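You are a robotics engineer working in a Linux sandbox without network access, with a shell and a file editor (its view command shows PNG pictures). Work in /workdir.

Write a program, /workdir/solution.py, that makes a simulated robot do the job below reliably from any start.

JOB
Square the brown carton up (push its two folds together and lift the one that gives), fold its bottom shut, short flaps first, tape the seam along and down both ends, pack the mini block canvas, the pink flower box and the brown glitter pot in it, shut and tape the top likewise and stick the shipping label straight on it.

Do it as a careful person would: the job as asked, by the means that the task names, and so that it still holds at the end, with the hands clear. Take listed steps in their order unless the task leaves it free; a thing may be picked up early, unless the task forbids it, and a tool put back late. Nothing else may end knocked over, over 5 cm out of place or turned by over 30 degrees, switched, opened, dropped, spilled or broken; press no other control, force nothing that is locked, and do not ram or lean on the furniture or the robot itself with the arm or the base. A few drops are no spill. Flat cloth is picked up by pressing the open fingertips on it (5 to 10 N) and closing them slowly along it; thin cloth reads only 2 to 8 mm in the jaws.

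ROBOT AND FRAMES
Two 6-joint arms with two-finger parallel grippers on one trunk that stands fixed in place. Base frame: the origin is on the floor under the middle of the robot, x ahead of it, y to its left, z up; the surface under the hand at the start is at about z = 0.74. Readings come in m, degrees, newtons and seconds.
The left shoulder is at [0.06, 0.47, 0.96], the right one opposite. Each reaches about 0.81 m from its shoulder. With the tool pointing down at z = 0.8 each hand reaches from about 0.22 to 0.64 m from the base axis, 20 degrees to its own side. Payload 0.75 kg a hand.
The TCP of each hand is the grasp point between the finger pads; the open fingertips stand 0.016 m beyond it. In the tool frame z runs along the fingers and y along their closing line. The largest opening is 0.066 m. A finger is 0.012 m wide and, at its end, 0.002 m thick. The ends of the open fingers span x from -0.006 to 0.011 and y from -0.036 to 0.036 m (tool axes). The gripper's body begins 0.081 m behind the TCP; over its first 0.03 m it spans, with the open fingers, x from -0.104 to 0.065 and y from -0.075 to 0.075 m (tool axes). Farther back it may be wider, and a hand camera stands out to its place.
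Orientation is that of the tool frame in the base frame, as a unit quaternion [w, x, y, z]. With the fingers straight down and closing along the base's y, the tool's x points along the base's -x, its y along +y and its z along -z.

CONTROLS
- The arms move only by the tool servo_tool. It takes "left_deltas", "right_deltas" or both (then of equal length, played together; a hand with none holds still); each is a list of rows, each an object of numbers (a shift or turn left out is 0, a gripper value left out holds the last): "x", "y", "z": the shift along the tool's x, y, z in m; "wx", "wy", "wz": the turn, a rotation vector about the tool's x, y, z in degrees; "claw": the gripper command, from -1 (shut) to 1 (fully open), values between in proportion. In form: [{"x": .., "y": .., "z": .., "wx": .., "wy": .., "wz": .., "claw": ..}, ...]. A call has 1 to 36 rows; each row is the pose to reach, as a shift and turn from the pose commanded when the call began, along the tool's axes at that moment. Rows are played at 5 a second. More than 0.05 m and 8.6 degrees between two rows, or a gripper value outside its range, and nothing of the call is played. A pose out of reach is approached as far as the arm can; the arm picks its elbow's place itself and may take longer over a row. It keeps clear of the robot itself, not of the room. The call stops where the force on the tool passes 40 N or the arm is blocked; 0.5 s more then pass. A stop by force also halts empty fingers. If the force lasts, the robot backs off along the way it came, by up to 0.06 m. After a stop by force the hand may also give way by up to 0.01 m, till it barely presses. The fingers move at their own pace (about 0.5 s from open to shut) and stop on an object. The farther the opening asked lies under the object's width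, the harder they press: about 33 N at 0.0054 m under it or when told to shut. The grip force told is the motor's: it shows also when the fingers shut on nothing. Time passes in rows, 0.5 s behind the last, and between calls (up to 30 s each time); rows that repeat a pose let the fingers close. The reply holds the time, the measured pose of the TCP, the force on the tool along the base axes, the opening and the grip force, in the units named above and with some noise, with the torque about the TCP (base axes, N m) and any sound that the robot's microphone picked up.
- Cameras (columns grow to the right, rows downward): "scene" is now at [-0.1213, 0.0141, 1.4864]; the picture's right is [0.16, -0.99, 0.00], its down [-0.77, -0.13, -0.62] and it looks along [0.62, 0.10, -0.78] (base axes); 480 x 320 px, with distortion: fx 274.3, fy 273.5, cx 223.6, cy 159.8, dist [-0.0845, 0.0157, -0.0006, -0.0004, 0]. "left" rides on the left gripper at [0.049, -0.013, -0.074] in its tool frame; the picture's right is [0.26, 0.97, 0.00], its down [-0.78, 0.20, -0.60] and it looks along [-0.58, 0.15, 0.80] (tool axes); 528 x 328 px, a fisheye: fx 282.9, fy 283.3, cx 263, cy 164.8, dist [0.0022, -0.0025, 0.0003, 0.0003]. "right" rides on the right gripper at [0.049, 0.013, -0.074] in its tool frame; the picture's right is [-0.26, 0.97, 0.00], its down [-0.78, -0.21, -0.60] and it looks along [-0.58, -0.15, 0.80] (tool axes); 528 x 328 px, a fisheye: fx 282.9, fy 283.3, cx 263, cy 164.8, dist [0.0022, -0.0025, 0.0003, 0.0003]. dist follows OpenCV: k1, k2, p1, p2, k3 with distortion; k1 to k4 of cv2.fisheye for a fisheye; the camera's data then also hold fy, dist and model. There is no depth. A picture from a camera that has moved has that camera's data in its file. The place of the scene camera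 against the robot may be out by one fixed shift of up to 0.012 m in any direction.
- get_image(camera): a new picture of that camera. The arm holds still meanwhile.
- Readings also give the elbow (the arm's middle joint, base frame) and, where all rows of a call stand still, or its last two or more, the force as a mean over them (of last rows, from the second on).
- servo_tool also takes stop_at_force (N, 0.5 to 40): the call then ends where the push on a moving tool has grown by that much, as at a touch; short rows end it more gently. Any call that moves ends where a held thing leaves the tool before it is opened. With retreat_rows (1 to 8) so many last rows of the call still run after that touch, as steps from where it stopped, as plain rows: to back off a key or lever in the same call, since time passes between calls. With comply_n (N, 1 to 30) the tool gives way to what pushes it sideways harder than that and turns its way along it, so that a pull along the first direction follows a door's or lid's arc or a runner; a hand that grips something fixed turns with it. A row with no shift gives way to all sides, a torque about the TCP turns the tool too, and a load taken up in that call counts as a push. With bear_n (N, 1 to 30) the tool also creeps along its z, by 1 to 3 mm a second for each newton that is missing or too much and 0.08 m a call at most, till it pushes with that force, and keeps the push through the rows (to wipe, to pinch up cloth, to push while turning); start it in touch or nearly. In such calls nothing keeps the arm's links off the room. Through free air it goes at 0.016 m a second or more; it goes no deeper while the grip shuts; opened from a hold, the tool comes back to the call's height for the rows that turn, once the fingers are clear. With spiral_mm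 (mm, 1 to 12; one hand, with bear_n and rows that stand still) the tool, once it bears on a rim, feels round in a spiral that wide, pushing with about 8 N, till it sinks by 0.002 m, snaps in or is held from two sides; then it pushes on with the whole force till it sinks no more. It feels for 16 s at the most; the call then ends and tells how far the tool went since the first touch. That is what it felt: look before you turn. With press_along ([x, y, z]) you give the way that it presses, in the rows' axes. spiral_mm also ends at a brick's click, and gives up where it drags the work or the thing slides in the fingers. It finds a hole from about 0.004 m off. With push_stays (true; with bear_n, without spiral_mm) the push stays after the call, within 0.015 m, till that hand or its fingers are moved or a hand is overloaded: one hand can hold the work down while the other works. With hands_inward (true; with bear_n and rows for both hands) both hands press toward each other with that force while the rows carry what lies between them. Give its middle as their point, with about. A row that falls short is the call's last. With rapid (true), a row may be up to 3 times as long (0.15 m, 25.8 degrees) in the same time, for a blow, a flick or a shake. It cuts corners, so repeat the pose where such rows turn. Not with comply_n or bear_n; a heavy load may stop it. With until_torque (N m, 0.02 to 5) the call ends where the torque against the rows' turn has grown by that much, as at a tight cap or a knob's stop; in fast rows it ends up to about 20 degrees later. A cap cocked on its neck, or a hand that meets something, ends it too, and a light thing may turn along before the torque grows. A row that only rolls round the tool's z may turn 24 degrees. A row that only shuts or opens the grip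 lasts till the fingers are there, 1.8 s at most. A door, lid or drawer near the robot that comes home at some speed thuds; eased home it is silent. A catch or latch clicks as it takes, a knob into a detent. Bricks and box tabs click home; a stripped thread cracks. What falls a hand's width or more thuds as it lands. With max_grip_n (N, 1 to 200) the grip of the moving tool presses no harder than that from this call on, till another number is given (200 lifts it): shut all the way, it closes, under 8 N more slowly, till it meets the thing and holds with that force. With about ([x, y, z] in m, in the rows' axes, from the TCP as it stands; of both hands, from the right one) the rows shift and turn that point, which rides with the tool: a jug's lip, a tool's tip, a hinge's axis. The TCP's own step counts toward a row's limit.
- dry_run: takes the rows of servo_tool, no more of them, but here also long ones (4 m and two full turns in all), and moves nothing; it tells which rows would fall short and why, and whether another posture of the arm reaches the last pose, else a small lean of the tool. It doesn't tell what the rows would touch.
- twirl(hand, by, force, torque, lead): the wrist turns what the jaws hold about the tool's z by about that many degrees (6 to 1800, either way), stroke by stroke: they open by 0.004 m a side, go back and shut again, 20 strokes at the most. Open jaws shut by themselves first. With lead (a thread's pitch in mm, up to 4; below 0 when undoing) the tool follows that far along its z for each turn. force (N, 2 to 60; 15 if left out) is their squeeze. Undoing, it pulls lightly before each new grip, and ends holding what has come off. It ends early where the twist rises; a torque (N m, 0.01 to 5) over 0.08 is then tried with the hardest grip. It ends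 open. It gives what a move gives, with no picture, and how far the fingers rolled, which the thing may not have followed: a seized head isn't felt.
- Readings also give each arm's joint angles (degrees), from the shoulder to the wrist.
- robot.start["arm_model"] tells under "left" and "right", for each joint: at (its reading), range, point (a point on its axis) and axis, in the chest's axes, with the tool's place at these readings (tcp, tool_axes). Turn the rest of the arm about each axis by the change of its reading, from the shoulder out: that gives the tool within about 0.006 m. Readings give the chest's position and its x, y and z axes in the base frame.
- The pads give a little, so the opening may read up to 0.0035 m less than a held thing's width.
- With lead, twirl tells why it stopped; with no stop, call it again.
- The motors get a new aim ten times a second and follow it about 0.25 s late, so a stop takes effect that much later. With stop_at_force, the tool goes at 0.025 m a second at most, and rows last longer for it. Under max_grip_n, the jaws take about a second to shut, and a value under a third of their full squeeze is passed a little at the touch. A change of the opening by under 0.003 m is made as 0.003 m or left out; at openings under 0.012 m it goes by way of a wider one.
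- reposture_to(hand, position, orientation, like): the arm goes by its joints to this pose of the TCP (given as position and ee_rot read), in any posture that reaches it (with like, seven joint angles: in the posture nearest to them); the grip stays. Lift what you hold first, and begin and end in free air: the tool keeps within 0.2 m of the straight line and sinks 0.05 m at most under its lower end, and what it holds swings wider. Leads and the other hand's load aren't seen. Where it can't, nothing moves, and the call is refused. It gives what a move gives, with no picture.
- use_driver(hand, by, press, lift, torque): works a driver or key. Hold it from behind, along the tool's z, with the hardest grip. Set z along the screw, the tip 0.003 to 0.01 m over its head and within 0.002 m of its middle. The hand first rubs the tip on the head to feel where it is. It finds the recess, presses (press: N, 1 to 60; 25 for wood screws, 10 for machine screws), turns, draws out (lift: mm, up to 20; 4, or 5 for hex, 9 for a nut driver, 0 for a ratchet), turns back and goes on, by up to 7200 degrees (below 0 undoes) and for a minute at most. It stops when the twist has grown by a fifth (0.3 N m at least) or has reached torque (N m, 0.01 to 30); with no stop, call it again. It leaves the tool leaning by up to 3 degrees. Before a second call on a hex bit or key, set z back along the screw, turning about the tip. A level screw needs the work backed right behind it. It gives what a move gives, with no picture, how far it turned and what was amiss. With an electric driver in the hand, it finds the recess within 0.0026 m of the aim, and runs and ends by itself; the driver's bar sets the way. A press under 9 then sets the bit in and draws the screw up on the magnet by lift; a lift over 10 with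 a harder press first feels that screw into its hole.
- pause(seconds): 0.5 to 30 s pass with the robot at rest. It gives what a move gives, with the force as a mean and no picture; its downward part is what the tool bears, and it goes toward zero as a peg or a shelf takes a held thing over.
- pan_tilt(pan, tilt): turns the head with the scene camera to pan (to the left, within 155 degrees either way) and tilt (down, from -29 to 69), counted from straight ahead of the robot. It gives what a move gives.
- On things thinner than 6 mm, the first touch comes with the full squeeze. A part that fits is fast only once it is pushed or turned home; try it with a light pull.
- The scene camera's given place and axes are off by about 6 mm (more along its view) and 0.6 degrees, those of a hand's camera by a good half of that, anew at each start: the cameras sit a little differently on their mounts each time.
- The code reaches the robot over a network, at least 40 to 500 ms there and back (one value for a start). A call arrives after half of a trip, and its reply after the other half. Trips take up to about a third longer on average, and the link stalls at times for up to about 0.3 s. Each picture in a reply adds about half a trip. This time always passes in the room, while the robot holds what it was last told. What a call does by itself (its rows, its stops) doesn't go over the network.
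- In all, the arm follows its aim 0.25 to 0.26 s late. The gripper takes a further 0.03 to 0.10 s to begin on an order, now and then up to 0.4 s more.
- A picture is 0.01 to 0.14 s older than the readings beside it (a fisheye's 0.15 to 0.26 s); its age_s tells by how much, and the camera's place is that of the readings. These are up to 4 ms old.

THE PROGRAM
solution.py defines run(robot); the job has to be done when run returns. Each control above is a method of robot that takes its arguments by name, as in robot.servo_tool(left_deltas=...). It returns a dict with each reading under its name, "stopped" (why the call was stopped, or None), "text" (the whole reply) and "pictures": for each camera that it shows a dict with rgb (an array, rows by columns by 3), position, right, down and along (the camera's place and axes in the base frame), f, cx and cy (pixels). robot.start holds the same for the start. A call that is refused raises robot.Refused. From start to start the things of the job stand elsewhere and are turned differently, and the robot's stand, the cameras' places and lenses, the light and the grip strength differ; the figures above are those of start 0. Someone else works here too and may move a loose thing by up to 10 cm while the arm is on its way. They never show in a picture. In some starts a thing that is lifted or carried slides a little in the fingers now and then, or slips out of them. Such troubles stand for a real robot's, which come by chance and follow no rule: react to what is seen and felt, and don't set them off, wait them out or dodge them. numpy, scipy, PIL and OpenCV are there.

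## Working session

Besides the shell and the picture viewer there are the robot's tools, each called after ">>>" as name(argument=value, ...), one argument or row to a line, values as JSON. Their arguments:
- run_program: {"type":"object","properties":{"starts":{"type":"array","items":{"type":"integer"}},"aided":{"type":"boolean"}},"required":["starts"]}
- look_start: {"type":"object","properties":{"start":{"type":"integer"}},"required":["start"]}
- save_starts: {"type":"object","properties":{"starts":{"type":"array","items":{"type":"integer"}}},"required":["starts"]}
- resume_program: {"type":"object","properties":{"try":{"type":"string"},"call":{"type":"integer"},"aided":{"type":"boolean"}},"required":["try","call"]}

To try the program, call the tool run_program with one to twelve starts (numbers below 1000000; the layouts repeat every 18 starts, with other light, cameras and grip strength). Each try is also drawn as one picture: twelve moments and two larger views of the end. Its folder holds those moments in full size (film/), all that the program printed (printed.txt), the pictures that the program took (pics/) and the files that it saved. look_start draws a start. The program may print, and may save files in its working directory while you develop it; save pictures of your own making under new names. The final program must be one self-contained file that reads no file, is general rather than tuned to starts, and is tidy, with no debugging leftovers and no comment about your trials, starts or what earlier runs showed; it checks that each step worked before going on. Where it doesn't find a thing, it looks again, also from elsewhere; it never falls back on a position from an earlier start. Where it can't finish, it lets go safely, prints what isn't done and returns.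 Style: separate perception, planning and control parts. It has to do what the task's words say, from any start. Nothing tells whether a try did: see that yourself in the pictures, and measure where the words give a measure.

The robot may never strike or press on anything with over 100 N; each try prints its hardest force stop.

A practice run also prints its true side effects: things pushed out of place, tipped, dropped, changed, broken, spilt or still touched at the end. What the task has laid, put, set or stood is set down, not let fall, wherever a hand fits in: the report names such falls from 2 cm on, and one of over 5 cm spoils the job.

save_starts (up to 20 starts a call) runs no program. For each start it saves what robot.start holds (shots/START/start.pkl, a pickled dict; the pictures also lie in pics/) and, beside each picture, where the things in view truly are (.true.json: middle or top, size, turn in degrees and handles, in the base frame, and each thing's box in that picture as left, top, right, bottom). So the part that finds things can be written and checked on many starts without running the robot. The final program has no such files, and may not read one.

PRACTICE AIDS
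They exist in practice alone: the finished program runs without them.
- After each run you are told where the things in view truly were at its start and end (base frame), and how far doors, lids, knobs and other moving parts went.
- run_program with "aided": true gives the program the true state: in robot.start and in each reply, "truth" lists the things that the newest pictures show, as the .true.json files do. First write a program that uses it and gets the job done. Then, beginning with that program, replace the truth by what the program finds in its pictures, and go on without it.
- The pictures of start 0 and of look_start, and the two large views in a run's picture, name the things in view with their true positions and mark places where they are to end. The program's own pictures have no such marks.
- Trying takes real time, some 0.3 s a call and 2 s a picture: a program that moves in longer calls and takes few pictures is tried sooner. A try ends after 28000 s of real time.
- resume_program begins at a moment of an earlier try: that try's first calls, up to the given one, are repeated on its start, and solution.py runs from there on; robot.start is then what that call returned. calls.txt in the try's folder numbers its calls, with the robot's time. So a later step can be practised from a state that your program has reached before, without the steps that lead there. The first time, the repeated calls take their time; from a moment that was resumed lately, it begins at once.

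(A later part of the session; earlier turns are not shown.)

```bash
cd /workdir && cat src/route.py src/bot.py
```

```text
# ======================================================================================
# Planning: reach, clearance and routes
# ======================================================================================

PALM = np.vstack([Block.spanning(low, high).points(0.026) for low, high in (
    ((-0.023, -0.075, -0.10), (0.023, 0.075, -0.075)),  # rail
    ((0.038, -0.025, -0.095), (0.063, 0.025, -0.072)),  # camera
    ((-0.12, -0.026, -0.14), (-0.065, 0.026, -0.095)),  # bracket
    ((-0.04, -0.026, -0.2), (0.02, 0.026, -0.125)))])  # body
FINGER = np.array([(0.0065, 0.001, 0.015), (-0.003, 0.001, 0.015), (0.002, 0.008, 0.0), (0.002, 0.014, -0.018),
                   (0.014, 0.004, -0.018), (-0.015, 0.004, -0.018), (0, 0.023, -0.04), (0.03, 0.01, -0.055),
                   (-0.031, 0.01, -0.058), (0, 0.038, -0.057)])
HOME = {"left": Pose(vec(0.30, 0.30, 1.0), tool(-25, 20)), "right": Pose(vec(0.32, -0.50, 1.02), tool(0, 20))}

# The joint angles along a way, how far they stay inside their ranges (degrees) and how far the arm stays off things (m).
Track = namedtuple("Track", "joints margin clearance")

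# A plan is a list of legs: for each hand that moves its poses, which the hands pass in step; and how fast.
Leg = namedtuple("Leg", "ways pace")


def leg(left=None, right=None, **pace):
    return Leg({hand: way if isinstance(way, list) else [way] for hand, way in zip(HANDS, (left, right)) if way}, pace)


def both(way_of, **pace):
    return leg(way_of("left"), way_of("right"), **pace)


def joined(plan):
    ways = {hand: [pose for part in plan for pose in part.ways.get(hand, [])] for hand in HANDS}
    return {hand: poses for hand, poses in ways.items() if poses}


def looking(hand, eye, target, roll=0.0):
    """The pose in which the hand's camera is at eye and has the target just beyond the fingertips."""
    d = unit(target - eye)
    sight = unit(vec(-0.42, 0.14 * SIDE[hand], 0.9))
    R = tool(bearing(d), math.degrees(math.acos(-d[2])), roll) @ rot(np.cross(sight, Z), math.degrees(math.acos(sight[2])))
    return tip_at(eye, R, (0.049, -0.013 * SIDE[hand], -0.074), OPEN)


def joint_line(start, end, count=41):
    """A line between two postures on which the forearm rolls only while the wrist is bent."""
    t = np.linspace(0, 1, count)
    line = start + (end - start) * t[:, None]
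    if np.abs(line[:, 4]).max() < 20 and abs(end[3] - start[3]) > 10:
        line[:, 4] += np.copysign(25, line[count // 2, 4]) * np.sin(np.pi * t)
    rolled = np.cumsum(np.clip(np.abs(line[:, 4]) - 6, 0.01, 20) * (t > 0))
    lag = (rolled / rolled[-1] - t) * (end[3] - start[3])
    line[:, 3] += lag
    line[:, 5] = np.clip(line[:, 5] - lag, -172, 172)
    line[[0, -1]] = start, end
    return line


class Planner:
    """Knows what stands where, and judges ways for the hands by their reach and their clearance."""

    def __init__(self, arms):
        self.arms = arms
        self.load = {hand: np.zeros((0, 3)) for hand in HANDS}
        self.things = {"table": [Block.spanning((0, -2, 0), (2, 2, TABLE))],
                       "platform": [Block.spanning((-1, -2, 0), (0.2, 2, 0.83))]}

    def blocks(self, ignore=()):
        return [block for name, blocks in self.things.items() if name not in ignore for block in blocks]

    def room(self, points, ignore=()):
        return min(block.distance(points).min() for block in self.blocks(ignore))

    def body(self, hand, q, gap):
        """Points of the hand, its load and the forearm, and how thick they are there."""
        p, R, joints, _ = self.arms[hand].chain(q)
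        finger = FINGER + Y * gap / 2
        points = p + np.vstack([PALM, finger, finger * (1, -1, 1), self.load[hand]]) @ R.T
        forearm = np.linspace(joints[3], joints[2], 8)
        return np.vstack([points, forearm]), np.r_[np.zeros(len(points)), np.full(8, 0.035)]

    def clearance(self, hand, line, gaps, ignore=(), other=None):
        """How near the arm comes to things, and to the other arm if its body is given, along a line of postures."""
        bodies = [self.body(hand, q, gap) for q, gap in zip(line, np.broadcast_to(gaps, len(line)))]
        points, thick = np.vstack([b[0] for b in bodies]), np.concatenate([b[1] for b in bodies])
        least = min((block.distance(points) - thick).min() for block in self.blocks(ignore))
        if other is not None:
            least = min(least, (cdist(points, other[0]) - thick[:, None] - other[1]).min() - 0.012)
        return least

    def track(self, hand, poses, now=None, ignore=None):
        """The better posture for passing through the poses; things are minded, but for the ignored, if any are named."""
        arm, tracks = self.arms[hand], []
        gap, places, gaps = OPEN, [], []
        for a, b in zip(poses[:1] + poses, poses):
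            gap, n = gap if b.gap is None else b.gap, pieces(a, b, 0.02, 5)
            places += [between(a, b, (k + 1) / n) for k in range(n)]
            gaps += [gap] * n
        first = arm.ik(*places[0])
        for q in (first, arm.flipped(first)):
            line, margin = [], 1e3
            for place in places:
                last, q = q, arm.ik(*place, q)
                margin = min(margin, arm.margin(q), 45 - np.abs(q - last).max())
                line.append(q)
            tracks.append(Track(line, margin, 1.0))
        best = max(tracks, key=lambda t: min(t.margin, 12) - 0.03 * abs(t.joints[0][3])
                   - (0 if now is None else 0.01 * np.abs(t.joints[0] - now).max()))
        if ignore is None or best.margin < 0:
            return best
        return best._replace(clearance=self.clearance(hand, best.joints, gaps, ignore))

    def worth(self, plan, ignore=(), floor=-np.inf):
        """1 for a plan with room to spare; below 0 for one that is out of reach or runs into something."""
        value = 1.0
        for hand, poses in joined(plan).items():
            track = self.track(hand, poses, ignore=ignore)
            value = min(value, (track.margin - 2) / 10, track.clearance / 0.012)
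            if value <= floor:
                break
        return value

    def best(self, options, make, ignore=()):
        """Of the options (cost, arguments for make), the one whose plan is worth most: its worth and its arguments."""
        chosen, top = None, -np.inf
        for cost, *arguments in sorted(options, key=lambda option: option[0]):
            if 1 - cost <= top + 0.05:
                break
            value = self.worth(make(*arguments), ignore, top + cost)
            if value - cost > top:
                chosen, top = (value, arguments), value - cost
        return chosen

    def route(self, hand, start, end, gap, other):
        """Postures to pass on the way between two others, so as to keep off things and off the other arm."""
        arm = self.arms[hand]

        def beside(q):
            p, R = arm.fk(q)
            near = [arm.ik(p + by, R, q) for by in (Z * 0.07, Z * 0.04 - R[:, 2] * 0.08, Z * 0.15, Z * 0.12 - R[:, 2] * 0.12)]
            return [[]] + [[v] for v in near if arm.margin(v) > 3 and np.abs(v - q).max() < 70]

        def leg(a, b):
            key = a.tobytes() + b.tobytes()
            if key not in known:
                known[key] = self.clearance(hand, joint_line(a, b, 21), gap, other=other)
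            return known[key]

        known, chosen, top = {}, None, -np.inf
        home = arm.ik(*HOME[hand][:2])
        high = arm.ik(HOME[hand].p + Z * 0.12, HOME[hand].R)
        wanted = min(0.025, self.clearance(hand, [start, end], gap, other=other) - 0.002)
        for middle, first, last in itertools.product(([], [home], [high]), beside(start), beside(end)):
            stops = [start] + first + middle + last + [end]
            least = np.inf
            for a, b in zip(stops, stops[1:]):
                least = min(least, leg(a, b))
                if least <= top:
                    break
            if least > top:
                chosen, top = stops[1:], least
            if top >= wanted:
                break
        return chosen
# ======================================================================================
# Control
# ======================================================================================

class Bot:
    """Moves the hands through true poses in the base frame, making up for the give, sag and friction of the joints."""
    GIVE = vec(0.8, 0.29, 0.3, 1.0, 1.3, 5.4)  # degrees for each N m
    SAG = vec(0, 0.156, 0.12, 0.6, 0.45, 0)
    FRICTION = vec(0.17, 0.08, 0.33, 0.15, 0.17, 0.12)  # degrees
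    LOADED_FRICTION = vec(0, 0.1, 0, 0, 0, 0)

    def __init__(self, robot):
        self.robot = robot
        self.now = dict(robot.start)
        self.plain = {hand: Arm(hand) for hand in HANDS}  # the arms as the robot takes them to be
        self.arms = dict(self.plain)
        self.heard = ""
        self.command, self.goal, self.slide, self.push, self.burden = {}, {}, {}, {}, {}
        for hand in HANDS:
            self.bear(hand)
            self.resync(hand)

    def bear(self, hand, weight=0.0, centre=ZERO, contact=ZERO):
        """Tells what the hand holds: its weight, its centre and the point that pushes (tool axes)."""
        self.burden[hand] = weight, centre, contact

    def readings(self, hand):
        """The joint readings, made finer by the reading of the tool's pose."""
        near = vec(*self.now[hand + "_joint angles"])[[0, 1, 3, 4, 5, 6]]
        w, x, y, z = self.now[hand + "_ee_rot"]
        q = self.plain[hand].ik(vec(*self.now[hand + "_position"]), Rotation.from_quat([x, y, z, w]).as_matrix(), near)
        return q if np.abs(q - near).max() < 0.5 else near

    def where(self, hand):
        return Pose(*self.arms[hand].fk(self.readings(hand) + self.arms[hand].offset))

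    def posture(self, hand):
        """The true joint angles that the arm aims at."""
        return self.goal[hand] + self.arms[hand].offset

    def aim(self, hand):
        return Pose(*self.arms[hand].fk(self.posture(hand)), None, self.push[hand])

    def gap(self, hand):
        return self.now[hand + "_finger_gap"]

    def listen(self):
        """What was heard since the last time of asking."""
        heard, self.heard = self.heard, ""
        return heard

    def resync(self, hand):
        """Works out the commanded joint angles from the readings and the load on the motors."""
        arm, q = self.arms[hand], self.readings(hand)
        _, _, points, axes = arm.chain(q)
        load = np.r_[np.cross(axes, points[3] - points)[:3] @ self.now[hand + "_ft_force"],
                     axes[3:] @ self.now[hand + "_ft_torque"]]
        self.command[hand] = q - self.GIVE * load - self.SAG * arm.weight(q)
        self.goal[hand], self.slide[hand], self.push[hand] = q, np.zeros(6), ZERO

    def commands(self, hand, rows):
        """For each row: the joint command, its goal, the way that the joints slide and the push."""
        arm, last, slide, out = self.arms[hand], self.goal[hand], self.slide[hand], []
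        held, centre, contact = self.burden[hand]
        for q, _, push in rows:
            q = q - arm.offset
            p, R, points, axes = arm.chain(q)
            effort = np.cross(axes, p + R @ contact - points) @ push + np.cross(axes, p + R @ centre - points) @ Z * held
            weight = arm.weight(q)
            slide, last = np.clip(slide + (q - last) / 0.2, -1, 1), q
            friction = slide * (self.FRICTION + self.LOADED_FRICTION * abs(weight))
            out.append((q - self.SAG * weight + self.GIVE * effort + friction, q, slide, push))
        return out

    def call(self, name, **arguments):
        try:
            reply = getattr(self.robot, name)(**arguments)
        except self.robot.Refused as refusal:
            raise Trouble(f"the robot refused {name}: {refusal}") from refusal
        self.heard += "".join(line for line in reply["text"].splitlines() if line.startswith("heard"))
        self.now.update(reply)

    def picture(self, camera):
        self.call("get_image", camera=camera)
        return View(self.now["pictures"][camera], self.readings(camera) if camera in HANDS else None)

    @staticmethod
    def delta(origin, pose, gap):
        values = np.r_[origin[1].T @ (pose[0] - origin[0]), np.degrees(rotvec(origin[1].T @ pose[1]))]
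        row = dict(zip(("x", "y", "z", "wx", "wy", "wz"), map(float, values)))
        return row if gap is None else dict(row, claw=float(np.clip(2 * gap / OPEN - 1, -1, 1)))

    def play(self, rows, **options):
        """rows: for each hand a list of (true joint angles, gap, push). Returns why it stopped, or None."""
        commands = {hand: self.commands(hand, r) for hand, r in rows.items()}
        poses = {hand: [self.plain[hand].fk(c[0]) for c in commands[hand]] for hand in rows}
        total, i = max(map(len, rows.values())), 0
        while i < total:
            origin = {hand: self.plain[hand].fk(self.command[hand]) for hand in rows}
            deltas, j = {hand: [] for hand in rows}, i
            while j < total and max(map(len, deltas.values())) < 30:
                if j > i and any(angle_between(origin[hand][1], poses[hand][j][1]) > 115 for hand in rows):
                    break
                legs = {hand: (poses[hand][j - 1] if j > i else origin[hand], poses[hand][j]) for hand in rows}
                n = max(pieces(a, b, 0.049, 8.4) for a, b in legs.values())
                for hand, (a, b) in legs.items():
                    deltas[hand] += [self.delta(origin[hand], between(a, b, (k + 1) / n), rows[hand][j][1]) for k in range(n)]
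                j += 1
            self.call("servo_tool", **{hand + "_deltas": d for hand, d in deltas.items()}, **options)
            if self.now["stopped"] or "out of reach" in self.now["text"]:
                for hand in HANDS if self.now["stopped"] else rows:
                    self.resync(hand)
                return self.now["stopped"] or "a row fell short"
            for hand in rows:
                self.command[hand], self.goal[hand], self.slide[hand], self.push[hand] = commands[hand][j - 1]
            i = j
        return None

    def move(self, step=0.027, turn=6.0, hold=0, **ways):
        """ways: for each hand a pose or a list of poses, joined by straight lines; the hands keep in step."""
        ways = {hand: [self.aim(hand)] + (way if isinstance(way, list) else [way]) for hand, way in ways.items()}
        rows = {hand: [] for hand in ways}
        last = {hand: self.posture(hand) for hand in ways}
        for k in range(1, max(map(len, ways.values()))):
            n = max(max(pieces(w[k - 1], w[k], step, turn), math.ceil(np.linalg.norm(w[k].push - w[k - 1].push) / 3))
                    for w in ways.values())
            t, dt = 0.0, 1 / n
            while t < 1 - 1e-6:
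                u = min(t + dt, 1.0)
                q = {hand: self.arms[hand].ik(*between(w[k - 1], w[k], u), last[hand]) for hand, w in ways.items()}
                if max(np.abs(q[hand] - last[hand]).max() for hand in ways) > 10 and dt > 0.1 / n:
                    dt /= 2
                    continue
                for hand, w in ways.items():
                    if self.arms[hand].margin(q[hand]) < min(-2, self.arms[hand].margin(last[hand]) - 0.1):
                        raise Trouble(f"the {hand} hand does not reach {np.round(w[k].p, 2)}")
                    rows[hand].append((q[hand], w[k].gap, w[k - 1].push * (1 - u) + w[k].push * u))
                last, t, dt = q, u, min(2 * dt, 1 / n)
        return self.play({hand: r + r[-1:] * hold for hand, r in rows.items()})

    def shift(self, hand, *offsets, **pace):
        return self.move(**{hand: [shifted(self.aim(hand), by) for by in offsets]}, **pace)

    def grip(self, hand, gap, rows=3, force=200):
        return self.play({hand: [(self.posture(hand), gap, self.push[hand])] * rows}, max_grip_n=force)

    def travel(self, hand, stops, gap, pace=1.0, hold=2):
        """Goes by the joints through the given postures."""
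        stops = [self.posture(hand)] + list(stops)
        rows = []
        for start, end in zip(stops, stops[1:]):
            line = joint_line(start, end)
            poses = [self.arms[hand].fk(q) for q in line]
            cost = [max(0.01, np.linalg.norm(b[0] - a[0]) / 0.04, np.abs(dq).max() / 8, angle_between(a[1], b[1]) / 7.5)
                    for a, b, dq in zip(poses, poses[1:], np.diff(line, axis=0))]
            spent = np.r_[0, np.cumsum(cost)] / pace
            for mark in np.linspace(0, spent[-1], math.ceil(spent[-1]) + 1)[1:]:
                rows.append((vec(*(np.interp(mark, spent, angles) for angles in line.T)), gap, ZERO))
        why = self.play({hand: rows + rows[-1:] * hold})
        miss = self.readings(hand) - self.goal[hand]
        if not why and np.abs(miss).max() < 3:  # in free air a miss shows that the command is not quite the one reckoned
            self.command[hand] = self.command[hand] + 0.3 * miss
        return why

    def swing_to(self, hand, q):
        """Has the robot itself take the arm to a posture, for where rows cannot lead it."""
        read = q - self.arms[hand].offset
        p, R = self.plain[hand].fk(read)
        x, y, z, w = Rotation.from_matrix(R).as_quat()
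        self.call("reposture_to", hand=hand, position=p.tolist(), orientation=[w, x, y, z],
                  like=np.insert(read, 2, 0).tolist())
        self.resync(hand)
```

```bash
cd /workdir && cat src/ways.py
```

```text
# ======================================================================================
# Planning: the ways of the hands for each step
# ======================================================================================

OPEN_TIP, SHUT_TIP = (0.002, 0, 0.016), (0.002, 0, 0.014)


def dragging(flat, by, lean):
    """The right hand presses on the flat carton and slides it along the table."""
    def pose(shift, z, force=0.0):
        return tip_at(flat.p + shift + Z * (Flat.HIGH + z), tool(10, lean), OPEN_TIP, OPEN, force * (0.3 * unit(by) - Z))

    return [leg(right=pose(ZERO, 0.06)), leg(right=[pose(ZERO, 0.005), pose(ZERO, -0.004, 5)], step=0.012),
            leg(right=pose(by, -0.004, 5), step=0.01, hold=1), leg(right=[pose(by, 0.01), pose(by, 0.1)], step=0.02)]


FOLD_GAPS = {"left": 0.005, "right": 0.0155}


def at_fold(hand, fold, yaw, inward, z, lean=30):
    """The hand's front fingertip that far from the left fold and at that height; its rear one is lower."""
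    side, gap = SIDE[hand], FOLD_GAPS[hand]
    R = rot(Z, yaw - 90) @ rot(X, -side * lean) @ tool(0)
    return tip_at(at_height(fold - heading(yaw) * inward, TABLE + z), R, (0.002, -side * (gap / 2 + 0.002), 0.014), gap)


def squaring(flat, spot, goal, lifts=(0.0, 0.0), squeeze=19.0):
    """The hands squeeze the folds at spot along them, raise the right one and bend it on to beyond square.

    Meanwhile they bring the middle of the left fold to goal and turn the carton to face the robot.
    """
    start, end = flat.at((Flat.FOLD, spot, 0)), goal - X * spot
    span = 2 * Flat.FOLD

    def at(hand, inward, z, t=0.0, lean=30, push=(0.0, 0.0)):
        yaw = flat.yaw + (90 - flat.yaw) * t
        pose = at_fold(hand, start + (end - start) * t, yaw, inward, z + lifts[HANDS.index(hand)], lean)
        return pose._replace(push=Z * push[1] - heading(yaw) * push[0])

    def fold(angle):
        return vec(LENGTH + WIDTH * cos(angle), WIDTH * sin(angle))

    def opening(*angles):
        left, right = [], []
        for angle in angles:
            t, p = ramp(angle, 30, 80), fold(angle)
            push = unit(p) * np.interp(angle, (0, 35, 90), (squeeze, squeeze * 0.85, 7))
            z = np.interp(angle, (12, 20, 30, 80, 95), (0.0035, 0.010, 0.019, 0.019, 0.014))
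            left.append(at("left", 0.001, z, t, np.interp(angle, (55, 85), (30, 42)), (push[0], 0)))
            right.append(at("right", p[0] - 0.001, max(0.0085, BOARD + p[1] - 0.006 * t), t, 30, -push))
        return leg(left, right, step=0.006 if angles[-1] < 20 else 0.012, hold=2)

    def bending(angle, press):
        p = fold(angle) - vec(cos(angle), sin(angle)) * press
        return at("right", p[0], BOARD + p[1], 1, np.interp(angle, (100, 140), (30, 10)))

    clear = at("left", 0.004, 0.014, 1, 42)
    return [leg(at("left", -0.012, 0.06), at("right", span + 0.012, 0.06)),
            leg(at("left", -0.009, 0.0045), at("right", span + 0.009, 0.00975), step=0.012, hold=2),
            leg(at("left", 0.001, 0.0035), at("right", span - 0.001, 0.0085), step=0.003),
            opening(0, 0, 4, 8, 12), opening(20, 25, 30), opening(*range(35, 96, 5)),
            leg(right=bending(100, 0.01), step=0.008),
            leg(left=[clear, shifted(clear, (Y + Z) * 0.04), shifted(clear, Y * 0.15 + Z * 0.2)]),
            leg(right=[bending(a, 0.008) for a in range(100, 141, 4)], step=0.012, hold=3),
            leg(right=[bending(a, -0.003) for a in range(140, 99, -4)] + [bending(90, -0.03)], step=0.012),
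            leg(right=at("right", LENGTH + 0.07, WIDTH + 0.06, 1))]


NEXT_UP = {"back": "bottom", "bottom": "front", "front": "top"}
# How far beyond and above its middle the carton is held when it is set down with that side up.
GRIPS = {"bottom": (0.035, 0), "front": (0, 0.038), "top": (0.03, 0.04)}


def hugging(carton, goal, pitch):
    """The hands take the carton by its end walls, lift it, and set it down as goal, which may be a quarter turn on."""
    roll, grip = (0, (0, 0.038)) if goal.up == carton.up else (90, GRIPS[goal.up])
    pitches = {"left": 6, "right": pitch}
    turn = wrap(goal.yaw - carton.yaw)
    outline = np.vstack(carton.solids()) - carton.p

    def pose(hand, t, lift, off, force=0.0):
        R = rot(Z, turn * t) @ rot(carton.along, roll * t)
        along = R @ carton.along
        centre = at_height(carton.p + (goal.p - carton.p) * t, TABLE + lift - (outline @ R[2]).min())
        back = rot(along, -roll * (1 - t))
        out, down, pitch = along * SIDE[hand], back @ -Z, pitches[hand]
        z, x = down * sin(pitch) - out * cos(pitch), down * cos(pitch) + out * sin(pitch)
        p = centre + back @ (np.cross(along, Z) * grip[0] + Z * grip[1]) + out * (END + off)
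        return tip_at(p, np.column_stack([x, np.cross(z, x), z]), OPEN_TIP, OPEN, -out * force)

    held = (-0.004, 7)
    return [both(lambda hand: pose(hand, 0, 0.03, 0.04)), both(lambda hand: pose(hand, 0, 0, 0.02), hold=1),
            both(lambda hand: [pose(hand, 0, 0, 0), pose(hand, 0, 0, *held)], step=0.006, hold=2),
            both(lambda hand: pose(hand, 0, 0.02, *held), step=0.01),
            both(lambda hand: [pose(hand, t, 0.02, *held) for t in np.linspace(0, 1, 10)], step=0.02, turn=5, hold=1),
            both(lambda hand: pose(hand, 1, 0, *held), step=0.006, hold=2),
            both(lambda hand: [pose(hand, 1, 0, 0), pose(hand, 1, 0, 0.02)], step=0.008),
            both(lambda hand: pose(hand, 1, 0.02, 0.035))]


def at_tails(carton, hand, far, high):
    """The hand's camera looks at the end wall on its side."""
    side = SIDE[hand]
    return [leg(**{hand: looking(hand, carton.at(side * (END + far), 0, LID + high), carton.at(side * END, 0, LID - 0.02))})]


def on_flap(out, hinge, angle, radius, off):
    """A point outside a flap that is folded in by angle, and the flap's outward normal."""
    normal = out * cos(angle) + Z * sin(angle)
    return hinge + (Z * cos(angle) - out * sin(angle)) * radius + normal * off, normal


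def open_tip(angle):
    return np.interp(angle, (20, 70), (-0.003, 0.0065)), 0, 0.016


def folding_short(carton):
    """The hands push both short flaps in at once, so that the carton stays where it is."""
    def pose(hand, angle, off=0.002, torque=0.0):
        out, radius = carton.along * SIDE[hand], np.interp(angle, (70, 120), (0.062, 0.04))
        p, normal = on_flap(out, carton.at(SIDE[hand] * (END - BOARD / 2), 0, SHORT_HINGE), angle, radius, off)
        R = tool(bearing(-out), np.interp(angle, (90, 135), (45, 30)))
        return tip_at(p, R, open_tip(angle), OPEN, -normal * torque / radius * min(1, angle / 20))

    return [both(lambda hand: pose(hand, 0, 0.035)),
            both(lambda hand: [pose(hand, a, torque=0.28) for a in range(0, 126, 5)], step=0.01, hold=2),
            both(lambda hand: [pose(hand, a) for a in range(125, 49, -15)], step=0.015),
            both(lambda hand: shifted(pose(hand, 50), carton.along * SIDE[hand] * 0.07 + Z * 0.07))]


def creasing(carton, side):
    """The right hand pinches a short flap against its wall, after which it stays below the long flaps."""
    def pose(gap, z):
        s = END - BOARD / 2 + np.interp(gap, (0.04, OPEN), (0.004, 0.013)) - gap / 2
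        return tip_at(carton.at(side * s, 0.01, SHORT_HINGE + z), tool(carton.yaw - 90, 8), (0.002, 0, 0.015), gap)

    return [leg(right=pose(OPEN, 0.12)), leg(right=pose(OPEN, 0.03)), leg(right=pose(OPEN, -0.03), step=0.01, hold=1),
            leg(right=[pose(gap, -0.03) for gap in np.linspace(0.06, 0.02, 7)]), leg(right=pose(0.011, -0.03), hold=12),
            leg(right=[pose(gap, -0.025) for gap in np.linspace(0.016, OPEN, 6)] + [pose(OPEN, 0.03), pose(OPEN, 0.12)], step=0.02)]


def folding_long(carton):
    """The left hand pushes the far long flap in and the right hand the near one."""
    away = np.cross(carton.along, Z)

    def pose(hand, angle, off=0.002, force=0.0):
        p, normal = on_flap(away * SIDE[hand], carton.at(0.03, SIDE[hand] * (FLANK - BOARD / 2), LONG_HINGE), angle, 0.062, off)
        push = -normal * force * min(1, angle / 20)
        if hand == "right":
            return tip_at(p, tool(carton.yaw - 90, 45), open_tip(angle), OPEN, push)
        return tip_at(p, tool(carton.yaw + 170, 62), SHUT_TIP, 0.0, push)

    return [leg(shifted(pose("left", 0, 0.035), carton.along * 0.09 + Z * 0.04), shifted(pose("right", 0, 0.04), Z * 0.06)),
            both(lambda hand: pose(hand, 0, 0.025)),
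            both(lambda hand: [pose(hand, a, force=5) for a in range(0, 86, 5)], step=0.008, hold=2),
            both(lambda hand: [pose(hand, a) for a in range(80, 29, -10)], step=0.012),
            leg(shifted(pose("left", 30), away * 0.02 + carton.along * 0.05 + Z * 0.08),
                shifted(pose("right", 30), -away * 0.05 - carton.along * 0.1 + Z * 0.08))]


def holding_shut(carton, z, force=0.0):
    """The left hand's open fingers astride the seam."""
    return tip_at(carton.at(0.07, 0, LID + z), tool(carton.yaw + 180, 55), (0.0065, 0, 0.016), OPEN, -Z * force)


def holding_corner(carton, z, force=0.0):
    """The left hand's shut fingers on the far left corner, where the gun can pass them."""
    return tip_at(carton.at(0.065, 0.062, LID + z), tool(carton.yaw + 145, 60), (0.0065, 0, 0.014), 0.0, -Z * force)


def pressing_shut(carton):
    return [leg(left=holding_shut(carton, 0.1)), leg(left=holding_shut(carton, 0.055)),
            leg(left=[holding_shut(carton, 0.02, 5), holding_shut(carton, 0, 13)], step=0.008, hold=2)]


def grasp_of(item, turn, lean, tilt=0.0):
    """The fingers astride an item, leaning along it."""
    yaw = item.yaw + turn
    return Pose(item.p + Z * max(0.0265, item.size[2] - 0.004), rot(heading(yaw), tilt) @ tool(yaw, lean), OPEN)


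def before(grasp, back=0.1):
    """Where the hand's camera has a clear view of what the hand is about to take."""
    return shifted(grasp, grasp.R @ vec(0.025, 0, -back))


def picking(hand, item, *how):
    grasp = grasp_of(item, *how)
    return [leg(**{hand: before(grasp)}), leg(**{hand: shifted(grasp, Z * 0.035)}, hold=1), leg(**{hand: grasp}, step=0.01, hold=1)]


def carrying(hand, item, goal, *how):
    """From the grasp of an item to where it stands as goal."""
    start, end = (grasp_of(place, *how)._replace(gap=None) for place in (item, goal))
    return [leg(**{hand: shifted(start, Z * 0.048)}, step=0.015), leg(**{hand: shifted(end, Z * 0.048)}),
            leg(**{hand: [shifted(end, Z * 0.012), end]}, step=0.012, hold=2)]


STOWING_LEAN = 12
# Each item's tilt across the carton, which sets it beside the middle with the hand in the middle; and the height of its bed.
BEDS = {"mini block canvas": (24, 0.012), "pink flower box": (-14, 0.012), "brown glitter pot": (-5, 0.046)}


def stowing(carton, item):
    """The right hand lowers an item between the standing flaps."""
    tilt, bed = BEDS[item.name]
    R = rot(carton.along, tilt) @ tool(carton.yaw, STOWING_LEAN)
    rise = (grasp_of(item, 0, 0).p - item.p)[2] * cos(tilt) + item.size[1] / 2 * sin(abs(tilt))
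    p = carton.at(-0.004, 0.0875 * R[:, 2] @ np.cross(carton.along, Z), bed + rise - LID)
    above = Pose(at_height(p, carton.p[2] + LEGS + 0.06), R)
    return [leg(right=above, hold=2), leg(right=Pose(p + Z * 0.07, R), step=0.015),
            leg(right=Pose(p + Z * 0.015, R), step=0.01), leg(right=Pose(p, R), step=0.005, hold=2),
            leg(right=above, step=0.015)]


def holding_gun(held, gun):
    """The pose of the hand that has the gun so in its fingers, for the gun to be in that place."""
    R = gun.R @ held.R.T
    return Pose(gun.p - R @ held.p, R)


def taking_gun(gun):
    grasp = holding_gun(Gun.held(), gun)._replace(gap=0.053)
    return [leg(right=before(grasp, 0.12)._replace(gap=OPEN)), leg(right=shifted(grasp, Z * 0.045), hold=1),
            leg(right=grasp, step=0.012, hold=2)]


def rolling(carton, held, s, z, tilt, along=0.0, up=0.0):
    """The gun's roller at s along the seam and z above the lid, its handle raised by tilt, pushing along and up."""
    R = np.column_stack([-carton.along, np.cross(carton.along, np.cross(Z, carton.along)), np.cross(Z, carton.along)]) @ rot(Z, -tilt)
    pose = holding_gun(held, Gun(carton.at(s, 0, LID + z) - R @ Gun.ROLLER, R))
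    return pose._replace(push=carton.along * along + Z * up)


TAIL = -0.064
ROLLED = END + 0.012  # where the roller is when it touches an end wall
TAPE_WAY = {  # arguments for rolling
    "come": [(-0.16, 0.03, 74), (-0.15, -0.053, 76)],
    "touch": [(-ROLLED, -0.053, 76), (-ROLLED, -0.053, 76, 6)],
    "climb": [(-ROLLED, -0.02, 76, 6, 2), (-ROLLED, -0.005, 74, 5, 3), (-ROLLED, 0.022, 72, 0, 3), (-0.108, 0.022, 68, 1),
              (-0.106, 0.012, 68, 1, -7), (-0.05, 0.012, 68, 2, -7)],
    "cross": [(0.02, 0.012, 60, 2, -7), (0.085, 0.012, 50, 2, -6)],
    "round": [(0.108, 0.012, 45, 2, -5), (0.112, 0.013, 45, 2, -1), (0.138, 0.01, 40, 1), (0.135, -0.008, 30)],
    "descend": [(ROLLED, -0.008, 28), (ROLLED, -0.008, 28, -4.5), (ROLLED, -0.008, 28, -4.5), (ROLLED, TAIL, 28, -4.5, -1)],
    "leave": [(0.15, -0.05, 45), (0.17, 0.04, 70), (0.05, 0.1, 70), (-0.12, 0.06, 65)]}


def taping(carton, held):
    return [leg(right=[rolling(carton, held, *place) for place in way]) for way in TAPE_WAY.values()]


def sealing(carton):
    """What the hands have to reach while the seam is taped."""
    return [leg(left=[holding_shut(carton, 0), holding_corner(carton, 0)])] + taping(carton, Gun.held(0.005))


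def laying_down(gun, slide, droop, turn):
    """The gun is set down; if its nose has sunk, that touches first and the table raises it."""
    pose = holding_gun(Gun.held(slide, 0, turn), gun)
    rise = 0.2 * sin(max(0.0, droop))
    return [leg(right=shifted(pose, Z * (rise + 0.05))), leg(right=shifted(pose, Z * (rise + 0.015)), step=0.015),
            leg(right=pose, step=0.006, hold=2)]


LABEL_BITE = 0.018


def taking_label(label):
    """The left hand's fingers go above and below the free end of the label, and then draw it off its feeder."""
    def pose(inward, z=0.0, gap=None):
        return tip_at(label.at((inward - Label.HALF[0], 0, z)), tool(label.yaw, 74, 90), SHUT_TIP, gap)

    return [leg(left=pose(-0.05, 0.05, 0.025)), leg(left=pose(-0.02), hold=1), leg(left=pose(LABEL_BITE), step=0.008, hold=2),
            leg(left=[pose(0, 0.005), pose(-0.03, 0.01), pose(-0.09, 0.02), pose(-0.1, 0.1)], step=0.008)]


def on_label(carton, s, z, force=0.0):
    """The right hand's fingertips on the lid, on both sides of the seam."""
    return tip_at(carton.at(s, 0, LID + z), tool(carton.yaw - 30, 20, -30), OPEN_TIP, 0.04, -Z * force)


def labelling(carton):
    """The left hand lays the label down, far end first; the right hand holds it while the left one lets go, and presses it on."""
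    def pose(s, z, lean, gap=None):
        return tip_at(carton.at(s, 0, LID + z), tool(carton.yaw + 180, lean, 90), SHUT_TIP, gap)

    def dab(s):
        return [on_label(carton, s, 0.02), on_label(carton, s, 0.004), on_label(carton, s, -0.001, 7), on_label(carton, s, -0.001, 7)]

    return [leg(pose(0.05, 0.11, 70), on_label(carton, -0.1, 0.1)),
            leg(left=[pose(0.033, 0.07, 70), pose(0.033, 0.055, 70), pose(0.038, 0.04, 70), pose(0.042, 0.025, 68),
                      pose(0.044, 0.012, 65)], step=0.008, hold=1),
            leg(right=[on_label(carton, -0.045, 0.05)]), leg(right=dab(-0.04), step=0.008, hold=1),
            leg(left=[pose(0.044, 0.012, 65, 0.012)] * 3 + [pose(0.075, 0.012, 65), pose(0.12, 0.06, 65)], step=0.008),
            leg(left=pose(0.2, 0.12, 65)),
            leg(right=[on_label(carton, -0.04, 0.02)] + dab(0) + [on_label(carton, 0, 0.02)] + dab(0.042), step=0.01),
            leg(right=[on_label(carton, 0.042, 0.02), on_label(carton, 0, 0.1)])]


# ======================================================================================
# Planning: where the work is done
# ======================================================================================

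CARTON, GUN, LABEL, LEAFLET = "brown carton", "tape gun", "shipping label", "leaflet"
ITEMS = tuple(Item.SIZES)
SQUARING_GOAL = vec(0.40, -0.06, TABLE)
# Places for the standing carton about which both hands reach all that they have to: x, y and yaw.
STANDS = list(itertools.product((0.385, 0.4), (-0.195, -0.18, -0.21), (112, 109, 115, 105)))
LYING_PLACES = list(itertools.product((0.42, 0.405), (-0.19, -0.175), (98, 104)))
WORK_ROOM = [Block.spanning((0.25, -0.32, TABLE), (0.55, -0.015, 1.0)),
             Block.spanning((-0.14, -0.10, 0), (0.17, 0.10, 0.2)).placed(vec(0.39, -0.18, TABLE), rot(Z, 112))]


def nearness(blocks, others):
    points = np.vstack([block.points(0.02) for block in blocks])
    return min(other.distance(points).min() for other in others)


def clearing(planner, flat, items):
    """How far to slide the flat carton before it is squared up, and the names of the items that are in the way."""
    fixed = planner.blocks(ignore=("table", "platform", CARTON) + ITEMS)
    best, top = None, -np.inf
    goals = [flat.p] + [vec(x, y, TABLE) for x in (0.39, 0.41, 0.43) for y in np.arange(-0.23, -0.1, 0.02)]
    for goal in sorted(goals, key=lambda p: apart(p, flat.p)):
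        by = goal - flat.p
        cost = 0.2 * by.any() + np.linalg.norm(by)
        if 1 - cost <= top:
            break
        swept = [flat.nudged((*by[:2] * t, 0)).blocks()[0] for t in (0.33, 0.67, 1)] if by.any() else []
        if swept and nearness(swept, fixed) < min(0.012, nearness(flat.blocks(), fixed)):
            continue
        for spot in (0, 0.03, -0.03):
            plan = squaring(flat.nudged((*by[:2], 0)), spot, SQUARING_GOAL)
            value = planner.worth(plan, ("table", CARTON) + ITEMS, top + cost) - cost - abs(spot)
            if value <= top:
                continue
            line = planner.track("left", joined(plan)["left"]).joints[::2]
            hand = np.vstack([planner.body("left", q, FOLD_GAPS["left"])[0] for q in line])
            blocking = [item.name for item in items if item.blocks()[0].distance(hand).min() < 0.009
                        or nearness(item.blocks(), swept + WORK_ROOM) < 0.008]
            if value - 0.3 * len(blocking) > top:
                best, top = (by, blocking), value - 0.3 * len(blocking)
    return best


def places_for(planner, carton, up):
    """Where the carton may be set down with that side up, each with a cost: the less, the better it can be taped there."""
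    cartons = [Carton.resting(vec(x, y, 0), yaw, up, 90, carton.flaps) for x, y, yaw in (LYING_PLACES if up == "front" else STANDS)]
    return [(k / 200 + (0 if up == "front" else min(1 - planner.worth(sealing(place), None), 0.6 if up != carton.up else 9)), place)
            for k, place in enumerate(cartons)]


def grasp_options(item, turns=(0, 180)):
    turns = np.arange(0, 360, 30) if item.round else turns
    return [(lean / 150 + abs(tilt) / 25, turn, lean, tilt) for turn in turns for lean in (10, 22, 35) for tilt in (0, 8, -8)]


def moving(planner, hand, item, places):
    """How best to move an item to one of the places (cost, point, yaw): its worth, the item there and the grasp."""
    def plan(goal, *how):
        return picking(hand, item, *how) + carrying(hand, item, goal, *how)

    others = planner.blocks(ignore=("table", "platform", item.name))
    grasps = [(cost + 1 - planner.worth(picking(hand, item, *how), (item.name,)), *how) for cost, *how in grasp_options(item)]
    options = []
    for cost, turn, lean, tilt in sorted(grasps)[:4]:
        for extra, p, yaw in places:
            goal = item._replace(p=p, yaw=yaw - turn)
            room = nearness(goal.blocks(), others)
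            if room > 0.01:
                options.append((cost + extra + max(0.0, 0.03 - room) * 20, goal, turn, lean, tilt))
    if not options:
        raise Trouble(f"there is no room to put the {item.name}")
    return planner.best(options, plan, (item.name,))


def relays(planner, item):
    """Places where the left hand can leave an item for the right one: their cost, point and yaw."""
    places = [(vec(x, y, TABLE), yaw) for x in (0.335, 0.31, 0.36) for y in (0.015, 0.03, 0.0) for yaw in (15, 0)]
    worth = [planner.worth(picking("right", item._replace(p=p, yaw=yaw), 0, STOWING_LEAN), ITEMS) for p, yaw in places]
    return [(1 - value + k / 100, p, yaw) for k, (value, (p, yaw)) in enumerate(zip(worth, places)) if value > 0]
```

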